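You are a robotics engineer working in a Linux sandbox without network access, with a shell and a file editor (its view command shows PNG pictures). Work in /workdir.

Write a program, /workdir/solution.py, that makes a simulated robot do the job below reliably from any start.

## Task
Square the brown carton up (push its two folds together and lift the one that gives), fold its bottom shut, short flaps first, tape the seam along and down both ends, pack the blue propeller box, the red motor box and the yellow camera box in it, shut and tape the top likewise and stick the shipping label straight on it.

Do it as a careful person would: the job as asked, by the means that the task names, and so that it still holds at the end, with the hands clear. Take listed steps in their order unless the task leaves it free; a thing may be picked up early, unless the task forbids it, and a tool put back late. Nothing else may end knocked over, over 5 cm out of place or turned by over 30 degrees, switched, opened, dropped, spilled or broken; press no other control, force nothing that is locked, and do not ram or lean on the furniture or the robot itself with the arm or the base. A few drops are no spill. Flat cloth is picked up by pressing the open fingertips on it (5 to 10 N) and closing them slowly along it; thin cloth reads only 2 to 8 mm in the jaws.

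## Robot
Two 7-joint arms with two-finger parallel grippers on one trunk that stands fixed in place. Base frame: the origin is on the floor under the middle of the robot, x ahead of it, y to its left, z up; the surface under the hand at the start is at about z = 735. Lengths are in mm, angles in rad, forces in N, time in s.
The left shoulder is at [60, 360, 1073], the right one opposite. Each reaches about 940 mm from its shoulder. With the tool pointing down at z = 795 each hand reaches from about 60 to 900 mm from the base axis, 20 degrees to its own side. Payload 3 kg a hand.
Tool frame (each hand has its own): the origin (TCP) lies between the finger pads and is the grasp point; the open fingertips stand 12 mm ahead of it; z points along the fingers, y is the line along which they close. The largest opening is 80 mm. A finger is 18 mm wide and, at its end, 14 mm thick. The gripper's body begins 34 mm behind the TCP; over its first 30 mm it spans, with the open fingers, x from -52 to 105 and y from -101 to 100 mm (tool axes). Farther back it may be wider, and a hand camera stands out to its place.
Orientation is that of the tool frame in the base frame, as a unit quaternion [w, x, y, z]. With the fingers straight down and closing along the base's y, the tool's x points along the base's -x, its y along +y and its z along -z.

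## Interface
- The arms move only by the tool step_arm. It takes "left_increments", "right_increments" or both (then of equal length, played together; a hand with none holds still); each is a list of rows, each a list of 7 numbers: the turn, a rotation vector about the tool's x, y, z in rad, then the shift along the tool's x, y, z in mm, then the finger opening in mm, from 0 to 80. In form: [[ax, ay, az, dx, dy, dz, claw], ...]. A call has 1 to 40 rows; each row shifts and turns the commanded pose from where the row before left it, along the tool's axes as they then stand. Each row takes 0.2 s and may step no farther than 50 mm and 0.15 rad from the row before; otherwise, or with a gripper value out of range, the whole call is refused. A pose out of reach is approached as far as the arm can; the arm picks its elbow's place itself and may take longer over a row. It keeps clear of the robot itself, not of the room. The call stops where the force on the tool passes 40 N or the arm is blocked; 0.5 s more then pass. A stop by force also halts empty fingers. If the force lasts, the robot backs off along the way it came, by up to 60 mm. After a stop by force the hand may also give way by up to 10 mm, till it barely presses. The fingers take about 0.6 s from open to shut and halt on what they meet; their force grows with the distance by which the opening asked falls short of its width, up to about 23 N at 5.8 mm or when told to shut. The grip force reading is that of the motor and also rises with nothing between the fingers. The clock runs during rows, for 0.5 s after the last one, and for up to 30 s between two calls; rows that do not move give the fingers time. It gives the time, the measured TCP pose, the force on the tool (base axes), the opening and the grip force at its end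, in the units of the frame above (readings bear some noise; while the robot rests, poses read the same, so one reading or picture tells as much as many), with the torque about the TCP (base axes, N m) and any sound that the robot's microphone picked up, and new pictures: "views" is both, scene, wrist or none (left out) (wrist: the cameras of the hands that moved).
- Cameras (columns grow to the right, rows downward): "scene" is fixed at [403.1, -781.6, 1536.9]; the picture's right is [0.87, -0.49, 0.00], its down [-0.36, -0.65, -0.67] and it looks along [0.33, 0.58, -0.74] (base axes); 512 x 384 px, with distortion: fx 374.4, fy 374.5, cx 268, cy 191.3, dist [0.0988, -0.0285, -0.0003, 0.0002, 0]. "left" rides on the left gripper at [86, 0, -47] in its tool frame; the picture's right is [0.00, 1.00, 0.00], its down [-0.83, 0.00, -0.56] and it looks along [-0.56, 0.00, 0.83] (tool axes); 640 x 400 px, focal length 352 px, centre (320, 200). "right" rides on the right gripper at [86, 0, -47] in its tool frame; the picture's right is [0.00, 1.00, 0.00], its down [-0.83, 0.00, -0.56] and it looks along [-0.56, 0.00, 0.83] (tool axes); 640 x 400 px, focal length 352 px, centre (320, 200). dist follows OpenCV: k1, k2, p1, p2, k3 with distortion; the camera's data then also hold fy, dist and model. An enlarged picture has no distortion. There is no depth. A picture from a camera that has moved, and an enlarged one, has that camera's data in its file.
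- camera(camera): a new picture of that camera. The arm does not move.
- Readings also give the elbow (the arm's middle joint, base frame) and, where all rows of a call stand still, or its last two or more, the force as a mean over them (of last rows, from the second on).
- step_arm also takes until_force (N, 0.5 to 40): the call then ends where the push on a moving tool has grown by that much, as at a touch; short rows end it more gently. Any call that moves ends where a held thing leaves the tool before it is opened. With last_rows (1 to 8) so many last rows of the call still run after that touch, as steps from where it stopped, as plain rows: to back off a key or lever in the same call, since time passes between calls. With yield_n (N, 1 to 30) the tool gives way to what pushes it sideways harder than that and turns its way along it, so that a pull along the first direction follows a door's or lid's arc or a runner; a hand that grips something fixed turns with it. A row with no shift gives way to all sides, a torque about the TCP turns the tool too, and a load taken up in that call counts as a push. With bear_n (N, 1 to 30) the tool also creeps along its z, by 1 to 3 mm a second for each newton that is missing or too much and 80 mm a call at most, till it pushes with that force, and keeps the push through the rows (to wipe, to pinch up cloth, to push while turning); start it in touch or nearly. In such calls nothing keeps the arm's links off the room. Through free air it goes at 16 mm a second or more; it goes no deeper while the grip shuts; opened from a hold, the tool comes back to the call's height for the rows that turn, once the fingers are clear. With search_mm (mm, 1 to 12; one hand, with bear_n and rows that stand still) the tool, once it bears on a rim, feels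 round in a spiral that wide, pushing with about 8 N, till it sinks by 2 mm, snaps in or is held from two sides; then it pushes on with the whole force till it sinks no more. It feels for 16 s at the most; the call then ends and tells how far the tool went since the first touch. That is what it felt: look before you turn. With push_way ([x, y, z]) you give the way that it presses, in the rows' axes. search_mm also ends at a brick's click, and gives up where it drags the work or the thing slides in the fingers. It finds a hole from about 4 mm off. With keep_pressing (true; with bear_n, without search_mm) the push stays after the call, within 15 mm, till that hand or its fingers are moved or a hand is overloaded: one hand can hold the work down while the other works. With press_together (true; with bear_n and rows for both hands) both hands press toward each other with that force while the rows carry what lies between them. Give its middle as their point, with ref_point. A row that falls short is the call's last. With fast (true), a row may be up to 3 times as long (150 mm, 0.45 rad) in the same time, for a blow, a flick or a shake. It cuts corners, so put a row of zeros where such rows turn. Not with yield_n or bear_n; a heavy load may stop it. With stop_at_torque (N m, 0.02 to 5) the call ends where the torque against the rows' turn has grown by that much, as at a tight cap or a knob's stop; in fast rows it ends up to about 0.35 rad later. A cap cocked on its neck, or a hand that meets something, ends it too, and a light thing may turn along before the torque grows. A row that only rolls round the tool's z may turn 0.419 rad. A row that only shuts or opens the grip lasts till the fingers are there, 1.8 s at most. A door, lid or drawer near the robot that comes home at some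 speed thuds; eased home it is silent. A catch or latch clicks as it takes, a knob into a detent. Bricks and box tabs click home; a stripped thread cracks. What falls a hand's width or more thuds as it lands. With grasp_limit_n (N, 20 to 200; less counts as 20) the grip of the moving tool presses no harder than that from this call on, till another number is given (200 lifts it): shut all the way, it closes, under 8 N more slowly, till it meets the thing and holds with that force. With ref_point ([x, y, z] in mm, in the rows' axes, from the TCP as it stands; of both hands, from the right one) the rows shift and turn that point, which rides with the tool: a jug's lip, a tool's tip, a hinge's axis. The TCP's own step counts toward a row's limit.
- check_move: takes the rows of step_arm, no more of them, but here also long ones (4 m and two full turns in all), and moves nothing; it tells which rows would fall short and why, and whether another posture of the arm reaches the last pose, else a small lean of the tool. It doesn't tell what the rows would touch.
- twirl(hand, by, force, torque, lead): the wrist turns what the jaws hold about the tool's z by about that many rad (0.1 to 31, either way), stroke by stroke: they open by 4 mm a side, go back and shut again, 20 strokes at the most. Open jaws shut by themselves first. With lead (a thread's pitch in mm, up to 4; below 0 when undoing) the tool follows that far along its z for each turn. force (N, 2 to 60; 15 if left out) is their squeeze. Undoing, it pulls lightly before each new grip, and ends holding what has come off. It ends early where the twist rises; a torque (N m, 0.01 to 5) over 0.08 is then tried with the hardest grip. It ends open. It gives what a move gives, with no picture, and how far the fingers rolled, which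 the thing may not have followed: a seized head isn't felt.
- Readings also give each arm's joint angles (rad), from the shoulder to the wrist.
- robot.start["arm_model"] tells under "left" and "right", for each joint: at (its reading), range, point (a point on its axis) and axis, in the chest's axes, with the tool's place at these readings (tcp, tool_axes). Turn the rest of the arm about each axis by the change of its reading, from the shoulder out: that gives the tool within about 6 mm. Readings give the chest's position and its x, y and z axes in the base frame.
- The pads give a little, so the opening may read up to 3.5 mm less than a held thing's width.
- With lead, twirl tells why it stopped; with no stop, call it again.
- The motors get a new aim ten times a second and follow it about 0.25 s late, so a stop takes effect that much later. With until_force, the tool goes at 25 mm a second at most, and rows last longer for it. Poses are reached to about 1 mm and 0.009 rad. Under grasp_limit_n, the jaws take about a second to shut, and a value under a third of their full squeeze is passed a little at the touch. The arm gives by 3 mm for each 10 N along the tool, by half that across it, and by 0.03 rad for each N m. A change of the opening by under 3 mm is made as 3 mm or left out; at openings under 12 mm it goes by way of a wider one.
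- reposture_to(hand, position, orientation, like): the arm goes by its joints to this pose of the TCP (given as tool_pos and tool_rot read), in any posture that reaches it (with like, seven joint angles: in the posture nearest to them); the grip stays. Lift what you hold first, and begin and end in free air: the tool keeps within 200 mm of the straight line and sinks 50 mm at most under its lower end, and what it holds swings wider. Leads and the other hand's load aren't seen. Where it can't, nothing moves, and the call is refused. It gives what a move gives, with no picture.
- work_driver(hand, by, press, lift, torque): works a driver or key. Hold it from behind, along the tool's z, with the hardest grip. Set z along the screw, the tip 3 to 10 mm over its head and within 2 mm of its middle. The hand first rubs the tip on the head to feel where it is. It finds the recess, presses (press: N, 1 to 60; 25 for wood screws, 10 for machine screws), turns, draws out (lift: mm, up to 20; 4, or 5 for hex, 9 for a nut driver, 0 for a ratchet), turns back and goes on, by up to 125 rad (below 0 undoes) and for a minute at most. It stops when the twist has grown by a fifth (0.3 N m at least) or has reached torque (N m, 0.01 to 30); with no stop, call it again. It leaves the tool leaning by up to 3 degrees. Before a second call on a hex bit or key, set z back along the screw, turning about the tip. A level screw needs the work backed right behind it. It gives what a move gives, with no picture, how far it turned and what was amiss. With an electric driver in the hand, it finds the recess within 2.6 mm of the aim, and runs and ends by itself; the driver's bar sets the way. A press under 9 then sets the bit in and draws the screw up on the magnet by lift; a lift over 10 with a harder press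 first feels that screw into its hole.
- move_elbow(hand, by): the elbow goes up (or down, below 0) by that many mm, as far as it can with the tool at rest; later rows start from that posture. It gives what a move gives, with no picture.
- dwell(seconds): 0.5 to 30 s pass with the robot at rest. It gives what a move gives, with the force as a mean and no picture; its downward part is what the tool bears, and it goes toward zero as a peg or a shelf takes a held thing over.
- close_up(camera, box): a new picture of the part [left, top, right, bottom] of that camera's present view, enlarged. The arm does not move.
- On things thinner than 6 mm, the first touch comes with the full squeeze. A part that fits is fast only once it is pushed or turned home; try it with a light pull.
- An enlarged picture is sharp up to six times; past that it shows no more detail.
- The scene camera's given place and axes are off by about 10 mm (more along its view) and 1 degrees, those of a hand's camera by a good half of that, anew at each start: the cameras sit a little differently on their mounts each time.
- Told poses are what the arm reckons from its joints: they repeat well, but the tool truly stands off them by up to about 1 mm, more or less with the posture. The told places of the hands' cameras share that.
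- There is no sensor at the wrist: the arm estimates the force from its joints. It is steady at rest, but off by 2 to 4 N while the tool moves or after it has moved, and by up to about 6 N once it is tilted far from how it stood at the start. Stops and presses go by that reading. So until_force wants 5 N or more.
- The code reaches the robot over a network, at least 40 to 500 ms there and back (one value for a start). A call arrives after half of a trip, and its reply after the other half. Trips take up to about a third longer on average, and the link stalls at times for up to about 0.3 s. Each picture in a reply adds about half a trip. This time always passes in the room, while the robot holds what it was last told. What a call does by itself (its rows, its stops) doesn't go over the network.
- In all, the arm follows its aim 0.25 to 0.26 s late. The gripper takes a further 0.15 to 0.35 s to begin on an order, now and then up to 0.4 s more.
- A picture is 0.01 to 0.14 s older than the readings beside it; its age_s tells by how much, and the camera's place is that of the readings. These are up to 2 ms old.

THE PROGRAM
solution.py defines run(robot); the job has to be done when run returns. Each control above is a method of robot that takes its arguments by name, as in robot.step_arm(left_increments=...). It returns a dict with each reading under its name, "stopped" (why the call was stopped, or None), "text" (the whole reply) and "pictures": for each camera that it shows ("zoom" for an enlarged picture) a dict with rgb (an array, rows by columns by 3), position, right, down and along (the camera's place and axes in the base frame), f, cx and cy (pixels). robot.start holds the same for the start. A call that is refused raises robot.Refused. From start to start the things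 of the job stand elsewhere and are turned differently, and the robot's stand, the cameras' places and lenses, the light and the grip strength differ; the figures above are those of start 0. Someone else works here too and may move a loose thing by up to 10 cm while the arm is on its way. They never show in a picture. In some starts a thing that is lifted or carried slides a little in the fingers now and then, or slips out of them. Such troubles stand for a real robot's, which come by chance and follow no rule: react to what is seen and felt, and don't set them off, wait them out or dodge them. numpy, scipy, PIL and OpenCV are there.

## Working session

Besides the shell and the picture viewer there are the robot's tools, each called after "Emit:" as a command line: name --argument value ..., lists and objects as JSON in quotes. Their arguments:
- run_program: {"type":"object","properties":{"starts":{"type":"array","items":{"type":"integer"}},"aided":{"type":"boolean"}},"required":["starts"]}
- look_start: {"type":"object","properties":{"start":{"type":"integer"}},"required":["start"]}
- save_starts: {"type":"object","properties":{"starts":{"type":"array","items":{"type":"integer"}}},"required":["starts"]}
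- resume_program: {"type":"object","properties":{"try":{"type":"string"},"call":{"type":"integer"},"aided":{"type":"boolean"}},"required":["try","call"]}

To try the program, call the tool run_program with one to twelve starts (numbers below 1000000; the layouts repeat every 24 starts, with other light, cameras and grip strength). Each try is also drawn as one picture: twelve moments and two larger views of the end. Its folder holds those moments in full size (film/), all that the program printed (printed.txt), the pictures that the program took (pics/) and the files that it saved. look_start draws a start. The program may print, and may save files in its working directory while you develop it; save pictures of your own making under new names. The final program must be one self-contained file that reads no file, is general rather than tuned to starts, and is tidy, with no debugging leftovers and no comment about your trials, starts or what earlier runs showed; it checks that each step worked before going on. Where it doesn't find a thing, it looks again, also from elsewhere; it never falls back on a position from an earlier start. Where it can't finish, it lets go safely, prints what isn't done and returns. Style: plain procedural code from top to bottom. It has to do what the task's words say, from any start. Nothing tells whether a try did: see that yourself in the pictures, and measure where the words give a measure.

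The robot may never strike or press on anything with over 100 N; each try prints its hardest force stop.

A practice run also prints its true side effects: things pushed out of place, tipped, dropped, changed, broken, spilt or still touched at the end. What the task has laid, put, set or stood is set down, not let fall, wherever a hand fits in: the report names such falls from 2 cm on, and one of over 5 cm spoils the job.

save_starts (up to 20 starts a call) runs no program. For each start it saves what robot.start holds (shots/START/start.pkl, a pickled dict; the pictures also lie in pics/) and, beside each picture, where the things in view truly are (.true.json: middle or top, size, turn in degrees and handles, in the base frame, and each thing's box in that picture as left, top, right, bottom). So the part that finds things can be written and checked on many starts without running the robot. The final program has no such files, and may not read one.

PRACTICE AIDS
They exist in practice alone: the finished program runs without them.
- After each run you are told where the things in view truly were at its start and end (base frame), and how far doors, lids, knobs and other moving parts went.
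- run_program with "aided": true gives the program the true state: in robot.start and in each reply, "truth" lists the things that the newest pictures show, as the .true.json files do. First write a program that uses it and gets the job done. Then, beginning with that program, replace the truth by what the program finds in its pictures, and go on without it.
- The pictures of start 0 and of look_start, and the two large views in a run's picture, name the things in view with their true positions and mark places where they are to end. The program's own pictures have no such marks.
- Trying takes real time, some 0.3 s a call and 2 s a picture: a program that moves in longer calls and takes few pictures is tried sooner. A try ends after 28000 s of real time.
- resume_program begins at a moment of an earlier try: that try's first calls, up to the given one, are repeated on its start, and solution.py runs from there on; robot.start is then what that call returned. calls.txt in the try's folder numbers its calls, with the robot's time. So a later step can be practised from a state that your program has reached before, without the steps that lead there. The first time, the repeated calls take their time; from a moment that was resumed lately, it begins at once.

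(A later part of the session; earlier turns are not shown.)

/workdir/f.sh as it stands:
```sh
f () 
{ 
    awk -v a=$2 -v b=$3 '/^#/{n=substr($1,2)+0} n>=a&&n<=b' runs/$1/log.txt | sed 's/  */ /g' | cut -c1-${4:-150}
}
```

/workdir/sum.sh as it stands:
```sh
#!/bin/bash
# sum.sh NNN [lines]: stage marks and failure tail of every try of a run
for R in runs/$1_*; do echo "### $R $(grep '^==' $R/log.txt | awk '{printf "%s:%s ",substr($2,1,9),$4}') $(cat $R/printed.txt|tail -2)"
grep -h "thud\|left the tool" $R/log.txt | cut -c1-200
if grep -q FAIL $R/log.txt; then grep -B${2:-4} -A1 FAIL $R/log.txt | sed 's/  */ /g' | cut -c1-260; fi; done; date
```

Emit:
run_program --starts '[55,59,60,61,62,63,64,65,66,67,68,69]' --aided true

```text
start 55: the program ran to its end; ended at 906 s after 364 calls; force stops 0; side effects: none; picture: runs/110_start55/film.png
truly, at the start (base frame, mm): brown carton middle [761.0, -243.0, 737.0], turned -94.0 degrees; blue propeller box middle [628.0, 91.0, 750.0], turned 17.0 degrees; brown carton inside top [716.0, -239.0, 823.0], turned -94.0 degrees; red motor box middle [591.0, -53.0, 752.0], turned -67.0 degrees; yellow camera box middle [647.0, 246.0, 752.0], turned -56.0 degrees; shipping label middle [820.0, 94.0, 810.0], turned -98.0 degrees; label feeder middle [846.0, 90.0, 772.0], turned -98.0 degrees; brown carton back bottom flap middle [654.0, -405.0, 747.0], turned to 0.0 degrees (shut 90.0, open 0.0); brown carton right bottom flap middle [655.0, -440.0, 740.0], turned to -0.0 degrees (shut 90.0, open 0.0); brown carton front bottom flap middle [667.0, -235.0, 737.0], turned to 0.0 degrees (shut 90.0, open 0.0); brown carton left bottom flap middle [674.0, -201.0, 744.0], turned to 0.0 degrees (shut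 90.0, open 0.0); brown carton back wall middle [748.0, -412.0, 747.0], turned to 178.0 degrees (shut 90.0, open 0.0); brown carton right wall middle [745.0, -447.0, 740.0], turned to 2.0 degrees (shut 90.0, open 0.0); brown carton left wall middle [763.0, -208.0, 744.0], turned to 2.0 degrees (shut 90.0, open 0.0)
truly, at the end (base frame, mm): brown carton middle [666.0, -221.0, 787.0], turned -164.0 degrees; shipping label middle [625.0, -97.0, 840.0], turned -74.0 degrees; red tape gun middle [706.0, -640.0, 764.0], turned -11.0 degrees; brown carton front top flap middle [654.0, -179.0, 838.0], turned to 90.3 degrees (shut 90.0, open 0.0); brown carton right top flap middle [563.0, -158.0, 832.0], turned to 93.1 degrees (shut 90.0, open 0.0)
truly, parts that move: brown carton back bottom flap turns from 90 (shut) to 0 (open) degrees: 0 at the start, -2.8 to 90.3 on the way, 90 at the end; brown carton right bottom flap turns from 90 (shut) to 0 (open) degrees: -0 at the start, -0 to 171.3 on the way, 89.7 at the end; brown carton front bottom flap turns from 90 (shut) to 0 (open) degrees: 0 at the start, 0 to 90.3 on the way, 90 at the end; brown carton left bottom flap turns from 90 (shut) to 0 (open) degrees: 0 at the start, 0 to 171.5 on the way, 89.7 at the end; brown carton back wall turns from 90 (shut) to 0 (open) degrees: 178 at the start, 88 to 178 on the way, 92.3 at the end; brown carton right wall turns from 90 (shut) to 0 (open) degrees: 2 at the start, 2 to 92 on the way, 87.7 at the end; brown carton left wall turns from 90 (shut) to 0 (open) degrees: 2 at the start, 2 to 92 on the way, 87.7 at the end; brown carton back top flap turns from 90 (shut) to 0 (open) degrees: 0 at the start, -96 to 90.4 on the way, 90.3 at the end

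start 59: the program ran to its end; ended at 1011 s after 382 calls; force stops 0; side effects: none; picture: runs/110_start59/film.png
truly, at the start (base frame, mm): brown carton middle [768.0, -254.0, 737.0], turned -116.0 degrees; blue propeller box middle [788.0, 166.0, 750.0], turned 133.0 degrees; brown carton inside top [728.0, -234.0, 823.0], turned -116.0 degrees; red motor box middle [738.0, -37.0, 752.0], turned -7.0 degrees; yellow camera box middle [629.0, 122.0, 752.0], turned 58.0 degrees; shipping label middle [875.0, -15.0, 810.0], turned -113.0 degrees; brown carton back bottom flap middle [609.0, -365.0, 747.0], turned to 0.0 degrees (shut 90.0, open 0.0); brown carton right bottom flap middle [597.0, -398.0, 740.0], turned to -0.0 degrees (shut 90.0, open 0.0); brown carton back wall middle [693.0, -406.0, 747.0], turned to 178.0 degrees (shut 90.0, open 0.0); brown carton right wall middle [678.0, -438.0, 740.0], turned to 2.0 degrees (shut 90.0, open 0.0); brown carton front bottom flap middle [684.0, -212.0, 737.0], turned to 0.0 degrees (shut 90.0, open 0.0); label feeder middle [899.0, -26.0, 772.0], turned -113.0 degrees; brown carton left bottom flap middle [703.0, -182.0, 744.0], turned to 0.0 degrees (shut 90.0, open 0.0); brown carton back top flap middle [778.0, -448.0, 747.0], turned to 0.0 degrees (shut 90.0, open 0.0); brown carton right top flap middle [759.0, -477.0, 740.0], turned to -0.0 degrees (shut 90.0, open 0.0); brown carton left wall middle [784.0, -222.0, 744.0], turned to 2.0 degrees (shut 90.0, open 0.0)
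truly, at the end (base frame, mm): brown carton middle [655.0, -237.0, 787.0], turned 179.0 degrees; shipping label middle [652.0, -104.0, 840.0], turned -90.0 degrees; brown carton front top flap middle [656.0, -194.0, 838.0], turned to 90.3 degrees (shut 90.0, open 0.0)
truly, parts that move: brown carton back bottom flap turns from 90 (shut) to 0 (open) degrees: 0 at the start, -2.8 to 90.3 on the way, 90 at the end; brown carton right bottom flap turns from 90 (shut) to 0 (open) degrees: -0 at the start, -0 to 172 on the way, 89.7 at the end; brown carton back wall turns from 90 (shut) to 0 (open) degrees: 178 at the start, 88.5 to 178 on the way, 92.3 at the end; brown carton right wall turns from 90 (shut) to 0 (open) degrees: 2 at the start, 2 to 91.5 on the way, 87.7 at the end; brown carton front bottom flap turns from 90 (shut) to 0 (open) degrees: 0 at the start, 0 to 90.3 on the way, 90 at the end; brown carton left bottom flap turns from 90 (shut) to 0 (open) degrees: 0 at the start, 0 to 165.5 on the way, 89.7 at the end; brown carton back top flap turns from 90 (shut) to 0 (open) degrees: 0 at the start, -96.2 to 90.4 on the way, 90.3 at the end; brown carton right top flap turns from 90 (shut) to 0 (open) degrees: -0 at the start, -0 to 161.9 on the way, 93.5 at the end

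start 60: the program ran to its end; ended at 957 s after 393 calls; force stops 0; side effects: none; picture: runs/110_start60/film.png
truly, at the start (base frame, mm): brown carton middle [652.0, -280.0, 737.0], turned -102.0 degrees; blue propeller box middle [628.0, 103.0, 750.0], turned 33.0 degrees; brown carton inside top [608.0, -270.0, 823.0], turned -102.0 degrees; red motor box middle [564.0, 0.0, 752.0], turned 4.0 degrees; yellow camera box middle [672.0, -52.0, 752.0], turned -147.0 degrees; shipping label middle [809.0, -38.0, 810.0], turned -74.0 degrees; brown carton back bottom flap middle [525.0, -426.0, 747.0], turned to 0.0 degrees (shut 90.0, open 0.0); brown carton front bottom flap middle [560.0, -260.0, 737.0], turned to 0.0 degrees (shut 90.0, open 0.0); brown carton left bottom flap middle [571.0, -227.0, 744.0], turned to 0.0 degrees (shut 90.0, open 0.0); brown carton right bottom flap middle [521.0, -462.0, 740.0], turned to -0.0 degrees (shut 90.0, open 0.0); brown carton back wall middle [616.0, -446.0, 747.0], turned to 178.0 degrees (shut 90.0, open 0.0); brown carton left wall middle [659.0, -245.0, 744.0], turned to 2.0 degrees (shut 90.0, open 0.0); brown carton right wall middle [609.0, -480.0, 740.0], turned to 2.0 degrees (shut 90.0, open 0.0); brown carton back top flap middle [708.0, -465.0, 747.0], turned to 0.0 degrees (shut 90.0, open 0.0); brown carton front top flap middle [744.0, -299.0, 737.0], turned to 0.0 degrees (shut 90.0, open 0.0); brown carton left top flap middle [747.0, -264.0, 744.0], turned to 0.0 degrees (shut 90.0, open 0.0)
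truly, at the end (base frame, mm): brown carton middle [607.0, -324.0, 787.0], turned -176.0 degrees; shipping label middle [593.0, -192.0, 840.0], turned -85.0 degrees; brown carton front top flap middle [604.0, -281.0, 838.0], turned to 90.3 degrees (shut 90.0, open 0.0); brown carton right top flap middle [519.0, -242.0, 832.0], turned to 93.0 degrees (shut 90.0, open 0.0); red tape gun middle [661.0, -661.0, 764.0], turned -2.0 degrees; brown carton right wall middle [476.0, -247.0, 787.0], turned to 87.7 degrees (shut 90.0, open 0.0); brown carton left top flap middle [676.0, -233.0, 834.0], turned to 90.8 degrees (shut 90.0, open 0.0); brown carton back top flap middle [591.0, -194.0, 838.0], turned to 90.2 degrees (shut 90.0, open 0.0)
truly, parts that move: brown carton back bottom flap turns from 90 (shut) to 0 (open) degrees: 0 at the start, -2.9 to 90.3 on the way, 90 at the end; brown carton front bottom flap turns from 90 (shut) to 0 (open) degrees: 0 at the start, 0 to 90.3 on the way, 90 at the end; brown carton left bottom flap turns from 90 (shut) to 0 (open) degrees: 0 at the start, 0 to 164.7 on the way, 89.7 at the end; brown carton right bottom flap turns from 90 (shut) to 0 (open) degrees: -0 at the start, -0 to 172 on the way, 89.7 at the end; brown carton back wall turns from 90 (shut) to 0 (open) degrees: 178 at the start, 87.4 to 178 on the way, 92.3 at the end; brown carton left wall turns from 90 (shut) to 0 (open) degrees: 2 at the start, 2 to 92.6 on the way, 87.7 at the end; brown carton right wall turns from 90 (shut) to 0 (open) degrees: 2 at the start, 2 to 92.6 on the way, 87.7 at the end; brown carton back top flap turns from 90 (shut) to 0 (open) degrees: 0 at the start, -95.7 to 90.4 on the way, 90.2 at the end

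start 61: the program ran to its end; ended at 969 s after 350 calls; force stops 0; side effects: none; picture: runs/110_start61/film.png
truly, at the start (base frame, mm): brown carton middle [655.0, -108.0, 737.0], turned -82.0 degrees; blue propeller box middle [729.0, 350.0, 750.0], turned 99.0 degrees; brown carton inside top [611.0, -114.0, 823.0], turned -82.0 degrees; red motor box middle [688.0, 127.0, 752.0], turned -167.0 degrees; yellow camera box middle [629.0, 311.0, 752.0], turned 160.0 degrees; shipping label middle [839.0, 268.0, 810.0], turned -115.0 degrees; brown carton left bottom flap middle [561.0, -85.0, 744.0], turned to 0.0 degrees (shut 90.0, open 0.0); brown carton front bottom flap middle [562.0, -120.0, 737.0], turned to 0.0 degrees (shut 90.0, open 0.0); brown carton left wall middle [650.0, -73.0, 744.0], turned to 2.0 degrees (shut 90.0, open 0.0); brown carton back bottom flap middle [584.0, -289.0, 747.0], turned to 0.0 degrees (shut 90.0, open 0.0); brown carton back wall middle [677.0, -277.0, 747.0], turned to 178.0 degrees (shut 90.0, open 0.0); brown carton left top flap middle [740.0, -62.0, 744.0], turned to 0.0 degrees (shut 90.0, open 0.0); brown carton front top flap middle [748.0, -96.0, 737.0], turned to 0.0 degrees (shut 90.0, open 0.0); brown carton right wall middle [682.0, -312.0, 740.0], turned to 2.0 degrees (shut 90.0, open 0.0); brown carton back top flap middle [770.0, -264.0, 747.0], turned to 0.0 degrees (shut 90.0, open 0.0); label feeder middle [863.0, 257.0, 772.0], turned -115.0 degrees
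truly, at the end (base frame, mm): brown carton middle [700.0, -167.0, 787.0], turned -178.0 degrees; shipping label middle [853.0, 259.0, 810.0], turned -116.0 degrees
truly, parts that move: brown carton left bottom flap turns from 90 (shut) to 0 (open) degrees: 0 at the start, 0 to 171 on the way, 89.7 at the end; brown carton front bottom flap turns from 90 (shut) to 0 (open) degrees: 0 at the start, 0 to 90.3 on the way, 90 at the end; brown carton left wall turns from 90 (shut) to 0 (open) degrees: 2 at the start, 2 to 92 on the way, 87.7 at the end; brown carton back bottom flap turns from 90 (shut) to 0 (open) degrees: 0 at the start, -2.8 to 90.3 on the way, 90 at the end; brown carton back wall turns from 90 (shut) to 0 (open) degrees: 178 at the start, 88 to 178 on the way, 92.3 at the end; brown carton left top flap turns from 90 (shut) to 0 (open) degrees: 0 at the start, 0 to 162.4 on the way, 93.2 at the end; brown carton front top flap turns from 90 (shut) to 0 (open) degrees: 0 at the start, -96.1 to 90.4 on the way, 90.3 at the end; brown carton right wall turns from 90 (shut) to 0 (open) degrees: 2 at the start, 2 to 91.9 on the way, 87.7 at the end

start 62: the program ran to its end; ended at 942 s after 381 calls; force stops 0; side effects: order label is still touched; picture: runs/110_start62/film.png
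truly, at the start (base frame, mm): brown carton middle [670.0, -109.0, 737.0], turned -82.0 degrees; blue propeller box middle [717.0, 350.0, 750.0], turned -14.0 degrees; brown carton inside top [626.0, -115.0, 823.0], turned -82.0 degrees; red motor box middle [773.0, 227.0, 752.0], turned -104.0 degrees; yellow camera box middle [685.0, 93.0, 752.0], turned 79.0 degrees; shipping label middle [869.0, 242.0, 810.0], turned -99.0 degrees; brown carton back wall middle [692.0, -278.0, 747.0], turned to 178.0 degrees (shut 90.0, open 0.0); brown carton left wall middle [665.0, -75.0, 744.0], turned to 2.0 degrees (shut 90.0, open 0.0); brown carton front bottom flap middle [577.0, -122.0, 737.0], turned to 0.0 degrees (shut 90.0, open 0.0); brown carton back bottom flap middle [599.0, -290.0, 747.0], turned to 0.0 degrees (shut 90.0, open 0.0); brown carton left bottom flap middle [576.0, -86.0, 744.0], turned to 0.0 degrees (shut 90.0, open 0.0); brown carton front top flap middle [763.0, -97.0, 737.0], turned to 0.0 degrees (shut 90.0, open 0.0); brown carton back top flap middle [785.0, -266.0, 747.0], turned to 0.0 degrees (shut 90.0, open 0.0); brown carton left top flap middle [755.0, -63.0, 744.0], turned to 0.0 degrees (shut 90.0, open 0.0); label feeder middle [895.0, 239.0, 772.0], turned -99.0 degrees
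truly, at the end (base frame, mm): brown carton middle [697.0, -166.0, 787.0], turned -178.0 degrees; shipping label middle [427.0, 260.0, 1035.0], turned 0.0 degrees
truly, parts that move: brown carton back wall turns from 90 (shut) to 0 (open) degrees: 178 at the start, 86.8 to 178 on the way, 92.3 at the end; brown carton left wall turns from 90 (shut) to 0 (open) degrees: 2 at the start, 2 to 93.2 on the way, 87.7 at the end; brown carton front bottom flap turns from 90 (shut) to 0 (open) degrees: 0 at the start, 0 to 90.3 on the way, 90 at the end; brown carton back bottom flap turns from 90 (shut) to 0 (open) degrees: 0 at the start, -2.8 to 90.3 on the way, 90 at the end; brown carton left bottom flap turns from 90 (shut) to 0 (open) degrees: 0 at the start, 0 to 165.4 on the way, 89.7 at the end; brown carton front top flap turns from 90 (shut) to 0 (open) degrees: 0 at the start, -95.9 to 90.4 on the way, 90.3 at the end; brown carton back top flap turns from 90 (shut) to 0 (open) degrees: 0 at the start, -96.9 to 90.4 on the way, 90.3 at the end; brown carton left top flap turns from 90 (shut) to 0 (open) degrees: 0 at the start, 0 to 163 on the way, 91.9 at the end

start 63: the program ran to its end; ended at 380 s after 163 calls; force stops 0; side effects: none; picture: runs/110_start63/film.png
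truly, at the start (base frame, mm): brown carton middle [755.0, -220.0, 737.0], turned -90.0 degrees; blue propeller box middle [728.0, 207.0, 750.0], turned 57.0 degrees; brown carton inside top [710.0, -220.0, 823.0], turned -90.0 degrees; red motor box middle [734.0, -30.0, 752.0], turned 20.0 degrees; yellow camera box middle [643.0, -22.0, 752.0], turned -180.0 degrees; shipping label middle [855.0, 35.0, 810.0], turned -90.0 degrees; brown carton back bottom flap middle [661.0, -390.0, 747.0], turned to 0.0 degrees (shut 90.0, open 0.0); brown carton right bottom flap middle [665.0, -425.0, 740.0], turned to -0.0 degrees (shut 90.0, open 0.0); brown carton front bottom flap middle [661.0, -220.0, 737.0], turned to 0.0 degrees (shut 90.0, open 0.0); brown carton back wall middle [755.0, -390.0, 747.0], turned to 178.0 degrees (shut 90.0, open 0.0); brown carton left bottom flap middle [665.0, -185.0, 744.0], turned to 0.0 degrees (shut 90.0, open 0.0); brown carton right wall middle [755.0, -425.0, 740.0], turned to 2.0 degrees (shut 90.0, open 0.0); brown carton left wall middle [755.0, -185.0, 744.0], turned to 2.0 degrees (shut 90.0, open 0.0); label feeder middle [881.0, 35.0, 772.0], turned -90.0 degrees; brown carton back top flap middle [849.0, -390.0, 747.0], turned to 0.0 degrees (shut 90.0, open 0.0); brown carton right top flap middle [845.0, -425.0, 740.0], turned to -0.0 degrees (shut 90.0, open 0.0)
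truly, at the end (base frame, mm): brown carton middle [667.0, -247.0, 871.0], turned 8.0 degrees; blue propeller box middle [728.0, 207.0, 750.0], turned 57.0 degrees; brown carton inside top [654.0, -161.0, 916.0], turned 8.0 degrees; red motor box middle [608.0, 150.0, 752.0], turned 90.0 degrees; yellow camera box middle [638.0, 268.0, 752.0], turned 90.0 degrees; shipping label middle [855.0, 35.0, 810.0], turned -90.0 degrees; brown carton front bottom flap middle [662.0, -213.0, 948.0], turned to 53.3 degrees (shut 90.0, open 0.0); brown carton left bottom flap middle [580.0, -173.0, 918.0], turned to 90.0 degrees (shut 90.0, open 0.0); brown carton left wall middle [537.0, -178.0, 871.0], turned to 87.7 degrees (shut 90.0, open 0.0); brown carton front top flap middle [667.0, -246.0, 778.0], turned to 0.7 degrees (shut 90.0, open 0.0)
truly, parts that move: brown carton back bottom flap turns from 90 (shut) to 0 (open) degrees: 0 at the start, -2.7 to 90.3 on the way, 53.4 at the end; brown carton right bottom flap turns from 90 (shut) to 0 (open) degrees: -0 at the start, -0 to 172 on the way, 90 at the end; brown carton front bottom flap turns from 90 (shut) to 0 (open) degrees: 0 at the start, 0 to 90.3 on the way, 53.3 at the end; brown carton back wall turns from 90 (shut) to 0 (open) degrees: 178 at the start, 87 to 178 on the way, 92.3 at the end; brown carton left bottom flap turns from 90 (shut) to 0 (open) degrees: 0 at the start, 0 to 168.4 on the way, 90 at the end; brown carton right wall turns from 90 (shut) to 0 (open) degrees: 2 at the start, 2 to 93.1 on the way, 87.7 at the end; brown carton left wall turns from 90 (shut) to 0 (open) degrees: 2 at the start, 2 to 93.1 on the way, 87.7 at the end; brown carton back top flap turns from 90 (shut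) to 0 (open) degrees: 0 at the start, 0 to 1.1 on the way, 0.8 at the end

start 64: the program ran to its end; ended at 962 s after 360 calls; force stops 0; side effects: none; picture: runs/110_start64/film.png
truly, at the start (base frame, mm): brown carton middle [706.0, -152.0, 737.0], turned -94.0 degrees; blue propeller box middle [648.0, 326.0, 750.0], turned -60.0 degrees; brown carton inside top [661.0, -149.0, 823.0], turned -94.0 degrees; red motor box middle [661.0, 101.0, 752.0], turned -20.0 degrees; yellow camera box middle [586.0, 23.0, 752.0], turned 173.0 degrees; shipping label middle [834.0, 176.0, 810.0], turned -93.0 degrees; brown carton back bottom flap middle [600.0, -314.0, 747.0], turned to 0.0 degrees (shut 90.0, open 0.0); brown carton back wall middle [693.0, -321.0, 747.0], turned to 178.0 degrees (shut 90.0, open 0.0); brown carton front bottom flap middle [612.0, -145.0, 737.0], turned to 0.0 degrees (shut 90.0, open 0.0); brown carton left bottom flap middle [619.0, -110.0, 744.0], turned to 0.0 degrees (shut 90.0, open 0.0); brown carton back top flap middle [787.0, -328.0, 747.0], turned to 0.0 degrees (shut 90.0, open 0.0); brown carton left wall middle [708.0, -117.0, 744.0], turned to 2.0 degrees (shut 90.0, open 0.0); brown carton front top flap middle [799.0, -159.0, 737.0], turned to 0.0 degrees (shut 90.0, open 0.0); brown carton left top flap middle [798.0, -123.0, 744.0], turned to 0.0 degrees (shut 90.0, open 0.0); red tape gun middle [768.0, -534.0, 764.0], turned -15.0 degrees; leaflet middle [1020.0, -133.0, 868.0], turned -96.0 degrees
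truly, at the end (base frame, mm): brown carton middle [660.0, -212.0, 787.0], turned -165.0 degrees; shipping label middle [626.0, -83.0, 840.0], turned -75.0 degrees; red tape gun middle [769.0, -536.0, 764.0], turned -16.0 degrees
truly, parts that move: brown carton back bottom flap turns from 90 (shut) to 0 (open) degrees: 0 at the start, -2.8 to 90.3 on the way, 90 at the end; brown carton back wall turns from 90 (shut) to 0 (open) degrees: 178 at the start, 85.1 to 178 on the way, 92.3 at the end; brown carton front bottom flap turns from 90 (shut) to 0 (open) degrees: 0 at the start, 0 to 90.3 on the way, 90 at the end; brown carton left bottom flap turns from 90 (shut) to 0 (open) degrees: 0 at the start, 0 to 169.8 on the way, 89.7 at the end; brown carton back top flap turns from 90 (shut) to 0 (open) degrees: 0 at the start, -95.6 to 90.4 on the way, 90.3 at the end; brown carton left wall turns from 90 (shut) to 0 (open) degrees: 2 at the start, 2 to 94.9 on the way, 87.7 at the end; brown carton front top flap turns from 90 (shut) to 0 (open) degrees: 0 at the start, -95.9 to 90.3 on the way, 90.3 at the end; brown carton left top flap turns from 90 (shut) to 0 (open) degrees: 0 at the start, 0 to 161.9 on the way, 92.4 at the end

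start 65: the program ran to its end; ended at 901 s after 361 calls; force stops 0; side effects: none; picture: runs/110_start65/film.png
truly, at the start (base frame, mm): brown carton middle [748.0, -165.0, 737.0], turned -95.0 degrees; blue propeller box middle [729.0, 311.0, 750.0], turned 167.0 degrees; brown carton inside top [704.0, -161.0, 823.0], turned -95.0 degrees; red motor box middle [659.0, 141.0, 752.0], turned 101.0 degrees; yellow camera box middle [725.0, 28.0, 752.0], turned 15.0 degrees; shipping label middle [857.0, 89.0, 810.0], turned -90.0 degrees; brown carton back bottom flap middle [639.0, -326.0, 747.0], turned to 0.0 degrees (shut 90.0, open 0.0); brown carton right bottom flap middle [640.0, -361.0, 740.0], turned to -0.0 degrees (shut 90.0, open 0.0); brown carton front bottom flap middle [655.0, -157.0, 737.0], turned to 0.0 degrees (shut 90.0, open 0.0); brown carton left bottom flap middle [662.0, -122.0, 744.0], turned to 0.0 degrees (shut 90.0, open 0.0); brown carton back wall middle [733.0, -335.0, 747.0], turned to 178.0 degrees (shut 90.0, open 0.0); label feeder middle [883.0, 89.0, 772.0], turned -90.0 degrees; brown carton left wall middle [752.0, -131.0, 744.0], turned to 2.0 degrees (shut 90.0, open 0.0); brown carton back top flap middle [826.0, -343.0, 747.0], turned to 0.0 degrees (shut 90.0, open 0.0); brown carton front top flap middle [842.0, -174.0, 737.0], turned to 0.0 degrees (shut 90.0, open 0.0)
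truly, at the end (base frame, mm): brown carton middle [686.0, -217.0, 787.0], turned -173.0 degrees; shipping label middle [664.0, -88.0, 840.0], turned -82.0 degrees
truly, parts that move: brown carton back bottom flap turns from 90 (shut) to 0 (open) degrees: 0 at the start, -2.7 to 90.3 on the way, 90 at the end; brown carton right bottom flap turns from 90 (shut) to 0 (open) degrees: -0 at the start, -0 to 172 on the way, 89.7 at the end; brown carton front bottom flap turns from 90 (shut) to 0 (open) degrees: 0 at the start, 0 to 90.3 on the way, 90 at the end; brown carton left bottom flap turns from 90 (shut) to 0 (open) degrees: 0 at the start, 0 to 165.8 on the way, 89.7 at the end; brown carton back wall turns from 90 (shut) to 0 (open) degrees: 178 at the start, 87.4 to 178 on the way, 92.3 at the end; brown carton left wall turns from 90 (shut) to 0 (open) degrees: 2 at the start, 2 to 92.6 on the way, 87.7 at the end; brown carton back top flap turns from 90 (shut) to 0 (open) degrees: 0 at the start, -96.1 to 90.4 on the way, 90.3 at the end; brown carton front top flap turns from 90 (shut) to 0 (open) degrees: 0 at the start, -96.1 to 90.3 on the way, 90.3 at the end

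start 66: the program ran to its end; ended at 977 s after 373 calls; force stops 0; side effects: none; picture: runs/110_start66/film.png
truly, at the start (base frame, mm): brown carton middle [624.0, -235.0, 737.0], turned -91.0 degrees; blue propeller box middle [755.0, -64.0, 750.0], turned 5.0 degrees; brown carton inside top [579.0, -235.0, 823.0], turned -91.0 degrees; red motor box middle [724.0, 120.0, 752.0], turned 85.0 degrees; yellow camera box middle [632.0, 44.0, 752.0], turned -6.0 degrees; shipping label middle [836.0, 65.0, 810.0], turned -76.0 degrees; brown carton front bottom flap middle [530.0, -234.0, 737.0], turned to 0.0 degrees (shut 90.0, open 0.0); brown carton left bottom flap middle [534.0, -199.0, 744.0], turned to 0.0 degrees (shut 90.0, open 0.0); brown carton back bottom flap middle [528.0, -404.0, 747.0], turned to 0.0 degrees (shut 90.0, open 0.0); brown carton left wall middle [624.0, -200.0, 744.0], turned to 2.0 degrees (shut 90.0, open 0.0); brown carton right bottom flap middle [531.0, -439.0, 740.0], turned to -0.0 degrees (shut 90.0, open 0.0); brown carton back wall middle [622.0, -405.0, 747.0], turned to 178.0 degrees (shut 90.0, open 0.0); brown carton right wall middle [621.0, -441.0, 740.0], turned to 2.0 degrees (shut 90.0, open 0.0); brown carton left top flap middle [714.0, -201.0, 744.0], turned to 0.0 degrees (shut 90.0, open 0.0); brown carton front top flap middle [718.0, -237.0, 737.0], turned to 0.0 degrees (shut 90.0, open 0.0); brown carton back top flap middle [715.0, -407.0, 747.0], turned to 0.0 degrees (shut 90.0, open 0.0)
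truly, at the end (base frame, mm): brown carton middle [658.0, -234.0, 787.0], turned -168.0 degrees; shipping label middle [628.0, -107.0, 840.0], turned -78.0 degrees; brown carton front top flap middle [649.0, -192.0, 838.0], turned to 90.3 degrees (shut 90.0, open 0.0); brown carton right top flap middle [559.0, -165.0, 833.0], turned to 91.5 degrees (shut 90.0, open 0.0)
truly, parts that move: brown carton front bottom flap turns from 90 (shut) to 0 (open) degrees: 0 at the start, 0 to 90.3 on the way, 90 at the end; brown carton left bottom flap turns from 90 (shut) to 0 (open) degrees: 0 at the start, 0 to 171.6 on the way, 89.7 at the end; brown carton back bottom flap turns from 90 (shut) to 0 (open) degrees: 0 at the start, -2.8 to 90.3 on the way, 90 at the end; brown carton left wall turns from 90 (shut) to 0 (open) degrees: 2 at the start, 2 to 91.9 on the way, 87.7 at the end; brown carton right bottom flap turns from 90 (shut) to 0 (open) degrees: -0 at the start, -0 to 167.5 on the way, 89.7 at the end; brown carton back wall turns from 90 (shut) to 0 (open) degrees: 178 at the start, 88.1 to 178 on the way, 92.3 at the end; brown carton right wall turns from 90 (shut) to 0 (open) degrees: 2 at the start, 2 to 91.9 on the way, 87.7 at the end; brown carton left top flap turns from 90 (shut) to 0 (open) degrees: 0 at the start, 0 to 162.5 on the way, 92.8 at the end

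start 67: the program ran to its end; ended at 938 s after 361 calls; force stops 0; side effects: none; picture: runs/110_start67/film.png
truly, at the start (base frame, mm): brown carton middle [684.0, -137.0, 737.0], turned -121.0 degrees; blue propeller box middle [490.0, 69.0, 750.0], turned 89.0 degrees; brown carton inside top [646.0, -114.0, 823.0], turned -121.0 degrees; red motor box middle [598.0, 295.0, 752.0], turned -165.0 degrees; yellow camera box middle [572.0, 103.0, 752.0], turned -160.0 degrees; shipping label middle [752.0, 120.0, 810.0], turned -97.0 degrees; label feeder middle [778.0, 117.0, 772.0], turned -97.0 degrees; brown carton back bottom flap middle [515.0, -233.0, 747.0], turned to 0.0 degrees (shut 90.0, open 0.0); brown carton back wall middle [596.0, -282.0, 747.0], turned to 178.0 degrees (shut 90.0, open 0.0); brown carton front bottom flap middle [604.0, -88.0, 737.0], turned to 0.0 degrees (shut 90.0, open 0.0); brown carton back top flap middle [676.0, -331.0, 747.0], turned to 0.0 degrees (shut 90.0, open 0.0); brown carton left bottom flap middle [625.0, -60.0, 744.0], turned to 0.0 degrees (shut 90.0, open 0.0); brown carton left wall middle [702.0, -107.0, 744.0], turned to 2.0 degrees (shut 90.0, open 0.0); brown carton front top flap middle [764.0, -186.0, 737.0], turned to 0.0 degrees (shut 90.0, open 0.0); brown carton left top flap middle [779.0, -154.0, 744.0], turned to 0.0 degrees (shut 90.0, open 0.0); red tape gun middle [670.0, -484.0, 764.0], turned 8.0 degrees
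truly, at the end (base frame, mm): brown carton middle [635.0, -200.0, 787.0], turned -157.0 degrees; shipping label middle [581.0, -78.0, 840.0], turned -67.0 degrees; red tape gun middle [671.0, -483.0, 764.0], turned 7.0 degrees
truly, parts that move: brown carton back bottom flap turns from 90 (shut) to 0 (open) degrees: 0 at the start, -2.8 to 90.3 on the way, 90 at the end; brown carton back wall turns from 90 (shut) to 0 (open) degrees: 178 at the start, 86.9 to 178 on the way, 92.3 at the end; brown carton front bottom flap turns from 90 (shut) to 0 (open) degrees: 0 at the start, 0 to 90.3 on the way, 90 at the end; brown carton back top flap turns from 90 (shut) to 0 (open) degrees: 0 at the start, -97 to 90.4 on the way, 90.3 at the end; brown carton left bottom flap turns from 90 (shut) to 0 (open) degrees: 0 at the start, 0 to 166.3 on the way, 89.7 at the end; brown carton left wall turns from 90 (shut) to 0 (open) degrees: 2 at the start, 2 to 93.1 on the way, 87.7 at the end; brown carton front top flap turns from 90 (shut) to 0 (open) degrees: 0 at the start, -95.8 to 90.4 on the way, 90.3 at the end; brown carton left top flap turns from 90 (shut) to 0 (open) degrees: 0 at the start, 0 to 162.3 on the way, 93.6 at the end

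start 68: the program ran to its end; ended at 1053 s after 425 calls; force stops 0; side effects: none; picture: runs/110_start68/film.png
truly, at the start (base frame, mm): brown carton middle [589.0, -142.0, 737.0], turned -81.0 degrees; blue propeller box middle [582.0, 205.0, 750.0], turned 156.0 degrees; brown carton inside top [545.0, -149.0, 823.0], turned -81.0 degrees; red motor box middle [574.0, 67.0, 752.0], turned 17.0 degrees; yellow camera box middle [587.0, 319.0, 752.0], turned 66.0 degrees; shipping label middle [814.0, 70.0, 810.0], turned -107.0 degrees; brown carton back wall middle [614.0, -310.0, 747.0], turned to 178.0 degrees (shut 90.0, open 0.0); brown carton back top flap middle [707.0, -296.0, 747.0], turned to 0.0 degrees (shut 90.0, open 0.0); brown carton left wall middle [583.0, -107.0, 744.0], turned to 2.0 degrees (shut 90.0, open 0.0); brown carton front top flap middle [681.0, -128.0, 737.0], turned to 0.0 degrees (shut 90.0, open 0.0); brown carton back bottom flap middle [521.0, -324.0, 747.0], turned to 0.0 degrees (shut 90.0, open 0.0); brown carton left top flap middle [672.0, -94.0, 744.0], turned to 0.0 degrees (shut 90.0, open 0.0); brown carton front bottom flap middle [496.0, -156.0, 737.0], turned to 0.0 degrees (shut 90.0, open 0.0); brown carton left bottom flap middle [494.0, -121.0, 744.0], turned to 0.0 degrees (shut 90.0, open 0.0); red tape gun middle [710.0, -517.0, 764.0], turned -12.0 degrees; label feeder middle [839.0, 62.0, 772.0], turned -107.0 degrees
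truly, at the end (base frame, mm): brown carton middle [637.0, -199.0, 787.0], turned -156.0 degrees; shipping label middle [582.0, -80.0, 840.0], turned -65.0 degrees; red tape gun middle [711.0, -518.0, 764.0], turned -11.0 degrees; brown carton right top flap middle [526.0, -152.0, 832.0], turned to 92.8 degrees (shut 90.0, open 0.0)
truly, parts that move: brown carton back wall turns from 90 (shut) to 0 (open) degrees: 178 at the start, 87.1 to 178 on the way, 92.3 at the end; brown carton back top flap turns from 90 (shut) to 0 (open) degrees: 0 at the start, -95.9 to 90.4 on the way, 90.3 at the end; brown carton left wall turns from 90 (shut) to 0 (open) degrees: 2 at the start, 2 to 92.9 on the way, 87.7 at the end; brown carton front top flap turns from 90 (shut) to 0 (open) degrees: 0 at the start, -96.8 to 90.4 on the way, 90.3 at the end; brown carton back bottom flap turns from 90 (shut) to 0 (open) degrees: 0 at the start, -2.9 to 90.3 on the way, 90 at the end; brown carton left top flap turns from 90 (shut) to 0 (open) degrees: 0 at the start, 0 to 164.4 on the way, 92.8 at the end; brown carton front bottom flap turns from 90 (shut) to 0 (open) degrees: 0 at the start, 0 to 90.3 on the way, 90 at the end; brown carton left bottom flap turns from 90 (shut) to 0 (open) degrees: 0 at the start, 0 to 172 on the way, 89.7 at the end

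start 69: the program ran to its end; ended at 1024 s after 373 calls; force stops 0; side effects: none; picture: runs/110_start69/film.png
truly, at the start (base frame, mm): brown carton middle [655.0, -220.0, 737.0], turned -90.0 degrees; blue propeller box middle [566.0, 212.0, 750.0], turned -164.0 degrees; brown carton inside top [610.0, -220.0, 823.0], turned -90.0 degrees; red motor box middle [514.0, 53.0, 752.0], turned -21.0 degrees; yellow camera box middle [568.0, -56.0, 752.0], turned 165.0 degrees; shipping label middle [755.0, 35.0, 810.0], turned -90.0 degrees; brown carton back bottom flap middle [561.0, -390.0, 747.0], turned to 0.0 degrees (shut 90.0, open 0.0); brown carton right bottom flap middle [565.0, -425.0, 740.0], turned to -0.0 degrees (shut 90.0, open 0.0); brown carton back wall middle [655.0, -390.0, 747.0], turned to 178.0 degrees (shut 90.0, open 0.0); brown carton front bottom flap middle [561.0, -220.0, 737.0], turned to 0.0 degrees (shut 90.0, open 0.0); brown carton left bottom flap middle [565.0, -185.0, 744.0], turned to 0.0 degrees (shut 90.0, open 0.0); brown carton right wall middle [655.0, -425.0, 740.0], turned to 2.0 degrees (shut 90.0, open 0.0); brown carton left wall middle [655.0, -185.0, 744.0], turned to 2.0 degrees (shut 90.0, open 0.0); brown carton back top flap middle [749.0, -390.0, 747.0], turned to 0.0 degrees (shut 90.0, open 0.0); label feeder middle [781.0, 35.0, 772.0], turned -90.0 degrees; brown carton right top flap middle [745.0, -425.0, 740.0], turned to -0.0 degrees (shut 90.0, open 0.0)
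truly, at the end (base frame, mm): brown carton middle [614.0, -256.0, 787.0], turned -162.0 degrees; shipping label middle [588.0, -134.0, 840.0], turned -77.0 degrees; red tape gun middle [670.0, -638.0, 764.0], turned 5.0 degrees; brown carton front top flap middle [601.0, -215.0, 838.0], turned to 90.3 degrees (shut 90.0, open 0.0); brown carton right top flap middle [509.0, -197.0, 832.0], turned to 93.1 degrees (shut 90.0, open 0.0); brown carton right wall middle [469.0, -211.0, 787.0], turned to 87.7 degrees (shut 90.0, open 0.0)
truly, parts that move: brown carton back bottom flap turns from 90 (shut) to 0 (open) degrees: 0 at the start, -2.9 to 90.3 on the way, 90 at the end; brown carton right bottom flap turns from 90 (shut) to 0 (open) degrees: -0 at the start, -0 to 169.9 on the way, 89.7 at the end; brown carton back wall turns from 90 (shut) to 0 (open) degrees: 178 at the start, 87.4 to 178 on the way, 92.3 at the end; brown carton front bottom flap turns from 90 (shut) to 0 (open) degrees: 0 at the start, 0 to 90.3 on the way, 90 at the end; brown carton left bottom flap turns from 90 (shut) to 0 (open) degrees: 0 at the start, 0 to 171 on the way, 89.7 at the end; brown carton right wall turns from 90 (shut) to 0 (open) degrees: 2 at the start, 2 to 92.6 on the way, 87.7 at the end; brown carton left wall turns from 90 (shut) to 0 (open) degrees: 2 at the start, 2 to 92.6 on the way, 87.7 at the end; brown carton back top flap turns from 90 (shut) to 0 (open) degrees: 0 at the start, -96.5 to 90.4 on the way, 90.3 at the end
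```

```bash
cd /workdir; ./sum.sh 110 10 | grep -v "g1[3-6] stopped in row . (.* hand): the held"
```

```text
### runs/110_start55 survey:10 clear_the:39 square_ca:64 fold_bott:100 tape_bott:148 open_top:185 pack_boxe:240 fold_top:276 tape_top:323 stick_lab:361 hands_cle:364  
### runs/110_start59 survey:10 clear_the:36 square_ca:64 fold_bott:100 tape_bott:147 open_top:178 pack_boxe:248 fold_top:284 tape_top:333 stick_lab:380 hands_cle:382  
### runs/110_start60 survey:10 clear_the:58 square_ca:85 fold_bott:119 tape_bott:166 open_top:202 pack_boxe:256 fold_top:291 tape_top:338 stick_lab:391 hands_cle:393  
### runs/110_start61 survey:10 clear_the:36 square_ca:61 fold_bott:96 tape_bott:145 open_top:178 pack_boxe:233 fold_top:269 tape_top:317  
#335 r(756,-151,855) e(1,0,7) F(-3,-1,14) g0 
#336 l(680,-34,930) e(0,0,0) F(-2,-3,1) g0 
#337 l(653,-37,868) e(0,-1,0) F(-1,-2,0) g0 
#338 l(653,-36,868) e(0,-1,0) F(-2,-2,-1) g24 
#339 l(611,-38,868) e(0,0,0) F(-2,0,-1) g24 
#340 l(682,-34,930) e(0,0,0) F(-2,0,-1) g43 
#341 l(682,-35,970) e(0,0,0) F(-2,0,-2) g43 r(758,-210,915) e(1,0,0) F(0,-1,0) g0 
#342 l(421,300,1090) e(1,0,0) F(-1,0,0) g80 r(702,-264,1083) e(1,0,1) F(2,1,-1) g80 
 look q0.74 n1 (693,-81,2) err (-1,0,0)
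#345 l(706,269,1021) e(1,0,-1) F(-2,0,0) g80 
FAIL Trouble('the label has no free end any more') [('stick_label', 1694)]
 q [-0.25 0.26 0.42 1.96 -0.22 0.7 0.29] [-0.21 0.31 0.33 1.66 0.17 1.17 -1.56]
### runs/110_start62 survey:11 clear_the:43 square_ca:68 fold_bott:101 tape_bott:148 open_top:180 pack_boxe:249 fold_top:286 tape_top:334  
#360 l(421,302,1090) e(1,2,0) F(-1,0,1) g80 r(697,-264,1082) e(0,-1,0) F(2,-1,-1) g80 
#361 l(420,300,1090) e(0,0,0) F(-1,0,1) g80 
 look q0.78 n1 (691,-81,2) err (0,-1,0)
#364 l(735,244,1023) e(0,2,1) F(0,0,0) g80 
#365 l(736,243,1022) e(1,0,0) F(0,1,0) g80 
#367 l(759,321,1022) e(0,1,0) F(0,1,0) g80 
#369 l(824,370,1023) e(1,0,0) F(-1,1,1) g80 
#371 l(666,244,1092) e(0,1,0) F(-1,1,0) g80 
#373 l(703,361,1092) e(0,1,-1) F(0,0,0) g80 
#375 l(800,436,1093) e(0,1,0) F(0,1,1) g80 
FAIL Trouble('the label was not found') [('stick_label', 1709), ('look_for_label', 1594), ('seek', 689)]
 q [-0.55 0.7 0.61 1.14 -0.13 1.32 -1.27] [-0.22 0.3 0.34 1.68 0.18 1.17 -1.57]
### runs/110_start63 survey:10 clear_the:46 square_ca:79 fold_bott:112  
#18 l(641,138,866) e(2,-132,59) F(1,0,0) g0 stopped in row 9 (left hand): the held thing left the tool; the commanded pose is now the measured one heard: thud
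#130 r(801,-138,1056) e(19,4,0) F(1,-4,0) g0 stopped in row 21 (right hand): the held thing left the tool; the commanded pose is now the measured one 
#141 r(644,-150,999) e(0,0,0) F(-2,-2,2) g80 
#143 r(668,-78,1000) e(1,0,1) F(-1,-1,0) g80 
#145 r(667,-221,999) e(0,0,0) F(-2,-2,0) g80 
#147 r(579,-149,1074) e(0,0,1) F(-1,-2,0) g80 
#149 r(614,-41,1074) e(0,0,1) F(0,-1,-1) g80 
#151 r(612,-259,1074) e(-1,-1,1) F(-1,-1,1) g80 
#153 r(609,-551,1105) e(-1,-1,0) F(-2,-1,1) g80 
#155 r(683,-480,1105) e(-2,0,0) F(-1,-2,1) g80 
#156 r(685,-479,1105) e(0,0,0) F(-1,-2,0) g80 
#158 r(654,-645,1105) e(1,-1,-1) F(0,0,-2) g80 
FAIL Trouble('the tape gun was not found') [('tape_bottom', 1731), ('tape', 1417), ('tidy_gun', 1426), ('look_for_gun', 1247), ('seek', 689)]
 q [ 0.39 -0.6 -0.21 2.58 -0.13 1.15 0.27] [ 0.11 0.41 -0.69 1.53 0.26 1.31 0.18]
### runs/110_start64 survey:10 clear_the:37 square_ca:62 fold_bott:98 tape_bott:145 open_top:176 pack_boxe:231 fold_top:267 tape_top:318 stick_lab:357 hands_cle:360  
### runs/110_start65 survey:10 clear_the:40 square_ca:68 fold_bott:102 tape_bott:149 open_top:181 pack_boxe:237 fold_top:272 tape_top:320 stick_lab:359 hands_cle:361  
### runs/110_start66 survey:10 clear_the:48 square_ca:73 fold_bott:106 tape_bott:154 open_top:186 pack_boxe:240 fold_top:277 tape_top:325 stick_lab:371 hands_cle:373  
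### runs/110_start67 survey:10 clear_the:37 square_ca:62 fold_bott:95 tape_bott:142 open_top:178 pack_boxe:236 fold_top:273 tape_top:320 stick_lab:359 hands_cle:361  
### runs/110_start68 survey:10 clear_the:29 square_ca:55 fold_bott:88 tape_bott:135 open_top:170 pack_boxe:227 fold_top:264 tape_top:384 stick_lab:423 hands_cle:425  
#283 r(691,-444,878) e(-25,-361,-98) F(0,0,1) g0 stopped in row 5 (right hand): the held thing left the tool; the commanded pose is now the measured one 
#323 r(670,-526,808) e(1,0,-1) F(1,0,0) g0 stopped in row 3 (right hand): the held thing left the tool; the commanded pose is now the measured one 
### runs/110_start69 survey:10 clear_the:36 square_ca:62 fold_bott:95 tape_bott:144 open_top:179 pack_boxe:237 fold_top:275 tape_top:324 stick_lab:371 hands_cle:373  
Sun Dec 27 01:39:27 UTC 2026
```

```bash
cd /workdir; . f.sh; f 110_start61 318 340 200; echo; f 110_start62 335 362 200; echo; f 110_start69 325 373 170
```

```text
#318 r(521,-520,1091) e(1,0,1) F(1,1,1) g80 
#319 l(706,270,1022) e(1,1,-1) F(-3,-2,0) g80 
#321 r(701,-264,1082) e(1,0,0) F(-1,0,1) g80 
 look q0.76 n1 (693,-79,2) err (-1,0,0)
#323 r(520,-520,1091) e(0,0,1) F(1,2,-1) g80 
#324 l(706,270,1022) e(0,1,-1) F(-1,-2,0) g56 
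#325 l(709,329,1020) e(4,60,-2) F(-2,-3,1) g56 
#326 l(768,301,831) e(0,-1,0) F(-3,-2,0) g56 
#327 l(800,287,831) e(0,0,0) F(-4,-2,1) g56 
#328 l(796,288,834) e(1,-1,-1) F(-3,-3,0) g0 
#329 l(760,305,933) e(0,0,1) F(-3,-2,-1) g0 
#330 l(760,304,969) e(0,-1,1) F(-2,-2,0) g0 
#331 l(817,457,949) e(-1,-1,2) F(1,-5,1) g0 
#332 l(817,457,1021) e(-1,0,1) F(0,-4,1) g0 
#333 l(680,-35,1020) e(-137,-492,0) F(-1,-3,0) g0 
#334 r(756,-151,876) e(1,-1,1) F(-1,0,3) g0 
#335 r(756,-151,855) e(1,0,7) F(-3,-1,14) g0 
#336 l(680,-34,930) e(0,0,0) F(-2,-3,1) g0 
#337 l(653,-37,868) e(0,-1,0) F(-1,-2,0) g0 
#338 l(653,-36,868) e(0,-1,0) F(-2,-2,-1) g24 
#339 l(611,-38,868) e(0,0,0) F(-2,0,-1) g24 
#340 l(682,-34,930) e(0,0,0) F(-2,0,-1) g43 

#335 r(520,-520,1089) e(0,0,-1) F(3,0,0) g80 
#336 l(734,242,1022) e(-1,-1,0) F(0,0,1) g80 
#338 r(697,-262,1082) e(-1,0,0) F(2,-1,-1) g80 
 look q0.79 n1 (691,-79,2) err (0,-1,0)
#340 r(520,-520,1090) e(0,0,0) F(2,1,0) g80 
#341 l(734,242,1022) e(-1,-1,0) F(0,-1,0) g56 
#342 l(728,263,1021) e(-7,21,-2) F(0,-1,0) g56 
#343 l(793,254,832) e(1,-1,1) F(0,-1,0) g56 
#344 l(827,248,831) e(0,-1,0) F(1,0,0) g56 
#345 l(822,250,835) e(0,0,0) F(1,-2,0) g0 
#346 l(783,256,932) e(0,0,0) F(0,-1,1) g0 
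#347 l(783,256,968) e(0,0,1) F(0,-2,0) g0 
#348 l(824,359,972) e(0,1,0) F(0,-2,0) g0 
#349 l(824,359,1020) e(0,1,0) F(-1,-3,-1) g0 
#350 l(679,-35,1020) e(-146,-393,0) F(0,-1,0) g0 
#351 r(752,-149,877) e(0,1,2) F(2,-3,-3) g0 
#352 r(752,-151,875) e(0,-1,0) F(3,-3,-3) g0 
#353 r(752,-151,854) e(-1,-1,6) F(-4,-3,11) g0 
#354 l(678,-34,930) e(-1,0,0) F(0,-2,1) g0 
#355 l(655,-35,871) e(4,1,4) F(10,-2,7) g0 
#356 l(655,-34,872) e(4,1,5) F(1,0,1) g24 
#357 l(610,-36,868) e(0,1,1) F(2,-1,1) g24 
#358 l(681,-34,930) e(0,1,0) F(1,2,1) g43 
#359 l(681,-34,970) e(1,0,0) F(1,0,0) g43 r(754,-211,914) e(-1,-1,-1) F(3,-3,-4) g0 
#360 l(421,302,1090) e(1,2,0) F(-1,0,1) g80 r(697,-264,1082) e(0,-1,0) F(2,-1,-1) g80 
#361 l(420,300,1090) e(0,0,0) F(-1,0,1) g80 
 look q0.78 n1 (691,-81,2) err (0,-1,0)

#325 r(520,-519,1090) e(0,1,0) F(-1,-1,-1) g80 
#326 l(619,35,1021) e(0,0,-1) F(-1,0,0) g80 
#328 r(663,-317,1081) e(1,1,-1) F(0,1,0) g80 
#329 r(661,-318,1082) e(0,0,0) F(-1,0,0) g80 
 look q0.80 n1 (588,-150,24) err (-1,1,0)
#331 l(421,301,1090) e(1,1,0) F(2,-1,-1) g80 
#332 r(589,-149,864) e(1,1,0) F(-1,0,-1) g80 
#333 r(589,-150,851) e(1,0,8) F(-7,-2,18) g80 
#334 r(586,-173,851) e(4,3,8) F(3,4,15) g79 
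#335 r(583,-176,879) e(1,0,0) F(-1,1,0) g80 
#336 r(633,-347,1083) e(-1,0,1) F(-1,0,0) g80 
 look q0.72 n1 (583,-172,18) err (-1,1,0)
#338 r(518,-520,1090) e(-2,0,0) F(0,0,0) g80 
#339 r(520,-520,1090) e(0,0,0) F(-2,0,0) g80 
#340 l(422,300,1090) e(2,0,0) F(0,0,0) g56 
#341 l(612,35,1021) e(192,-265,-69) F(1,1,-1) g56 
#342 l(676,35,831) e(0,0,0) F(0,0,1) g56 
#343 l(712,36,830) e(0,0,0) F(-1,-1,1) g56 
#344 l(708,36,836) e(1,1,1) F(3,-1,2) g0 
#345 l(668,36,933) e(0,1,0) F(1,0,-1) g0 
#346 l(668,36,968) e(0,0,0) F(1,1,0) g0 
#347 l(667,36,1020) e(-1,1,0) F(0,0,-1) g0 
#348 l(558,-133,1020) e(-110,-169,0) F(1,1,2) g0 
#349 r(661,-224,873) e(-1,-1,-2) F(0,0,0) g0 
#350 r(662,-223,875) e(0,0,0) F(0,0,-1) g0 
#351 r(662,-224,854) e(0,0,6) F(-4,0,13) g0 
#352 l(558,-133,931) e(0,0,1) F(0,0,2) g0 
#353 l(536,-142,874) e(3,0,8) F(8,2,14) g0 
#354 l(535,-142,876) e(3,-1,9) F(1,0,1) g24 
#355 l(493,-155,868) e(1,0,1) F(1,-1,-1) g24 
#356 l(560,-133,931) e(0,0,1) F(1,1,-1) g43 
#357 l(560,-133,971) e(0,0,1) F(1,-2,0) g43 r(680,-281,915) e(-1,0,1) F(-1,1,-1) g0 
#358 l(420,300,1089) e(0,0,-1) F(2,-1,0) g80 r(641,-347,1083) e(0,0,1) F(-1,0,0) g80 
 look q0.86 n1 (584,-173,18) err (-1,1,0)
#361 r(603,-129,864) e(0,0,0) F(0,0,-1) g43 
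#362 r(604,-129,853) e(0,0,-1) F(-2,-1,0) g43 
#363 r(604,-129,852) e(0,0,5) F(-5,-2,11) g43 
#364 r(604,-129,864) e(0,0,0) F(0,1,-1) g43 
#365 r(572,-136,854) e(0,0,0) F(-1,1,0) g43 
#366 r(572,-136,852) e(0,0,5) F(-4,-2,11) g43 
#367 r(572,-136,863) e(0,0,-1) F(0,0,0) g43 
#368 l(420,299,1089) e(0,-1,-1) F(2,0,-1) g80 r(640,-349,1082) e(0,0,0) F(0,-1,0) g80 
 look q0.84 n1 (584,-173,18) err (-1,1,0)
 T (614,-256,787,-162,90) btF=90 ftF=90 ltF=92 lW=88 rtF=93
 carton est [ 584.2 -173.1 17.6] true front ([614.0, -256.0, 787.0], -162.0) back [556.0, -93.0, 787.0]
== stick_label call 371 t=1015
#372 l(420,299,1089) e(0,-1,-1) F(2,0,-1) g80 r(519,-520,1090) e(-1,0,0) F(0,1,0) g80 
 T
 carton est [ 584.2 -173.1 17.6] true front ([614.0, -256.0, 787.0], -162.0) back [556.0, -93.0, 787.0]
== hands_clear call 373 t=1023
```

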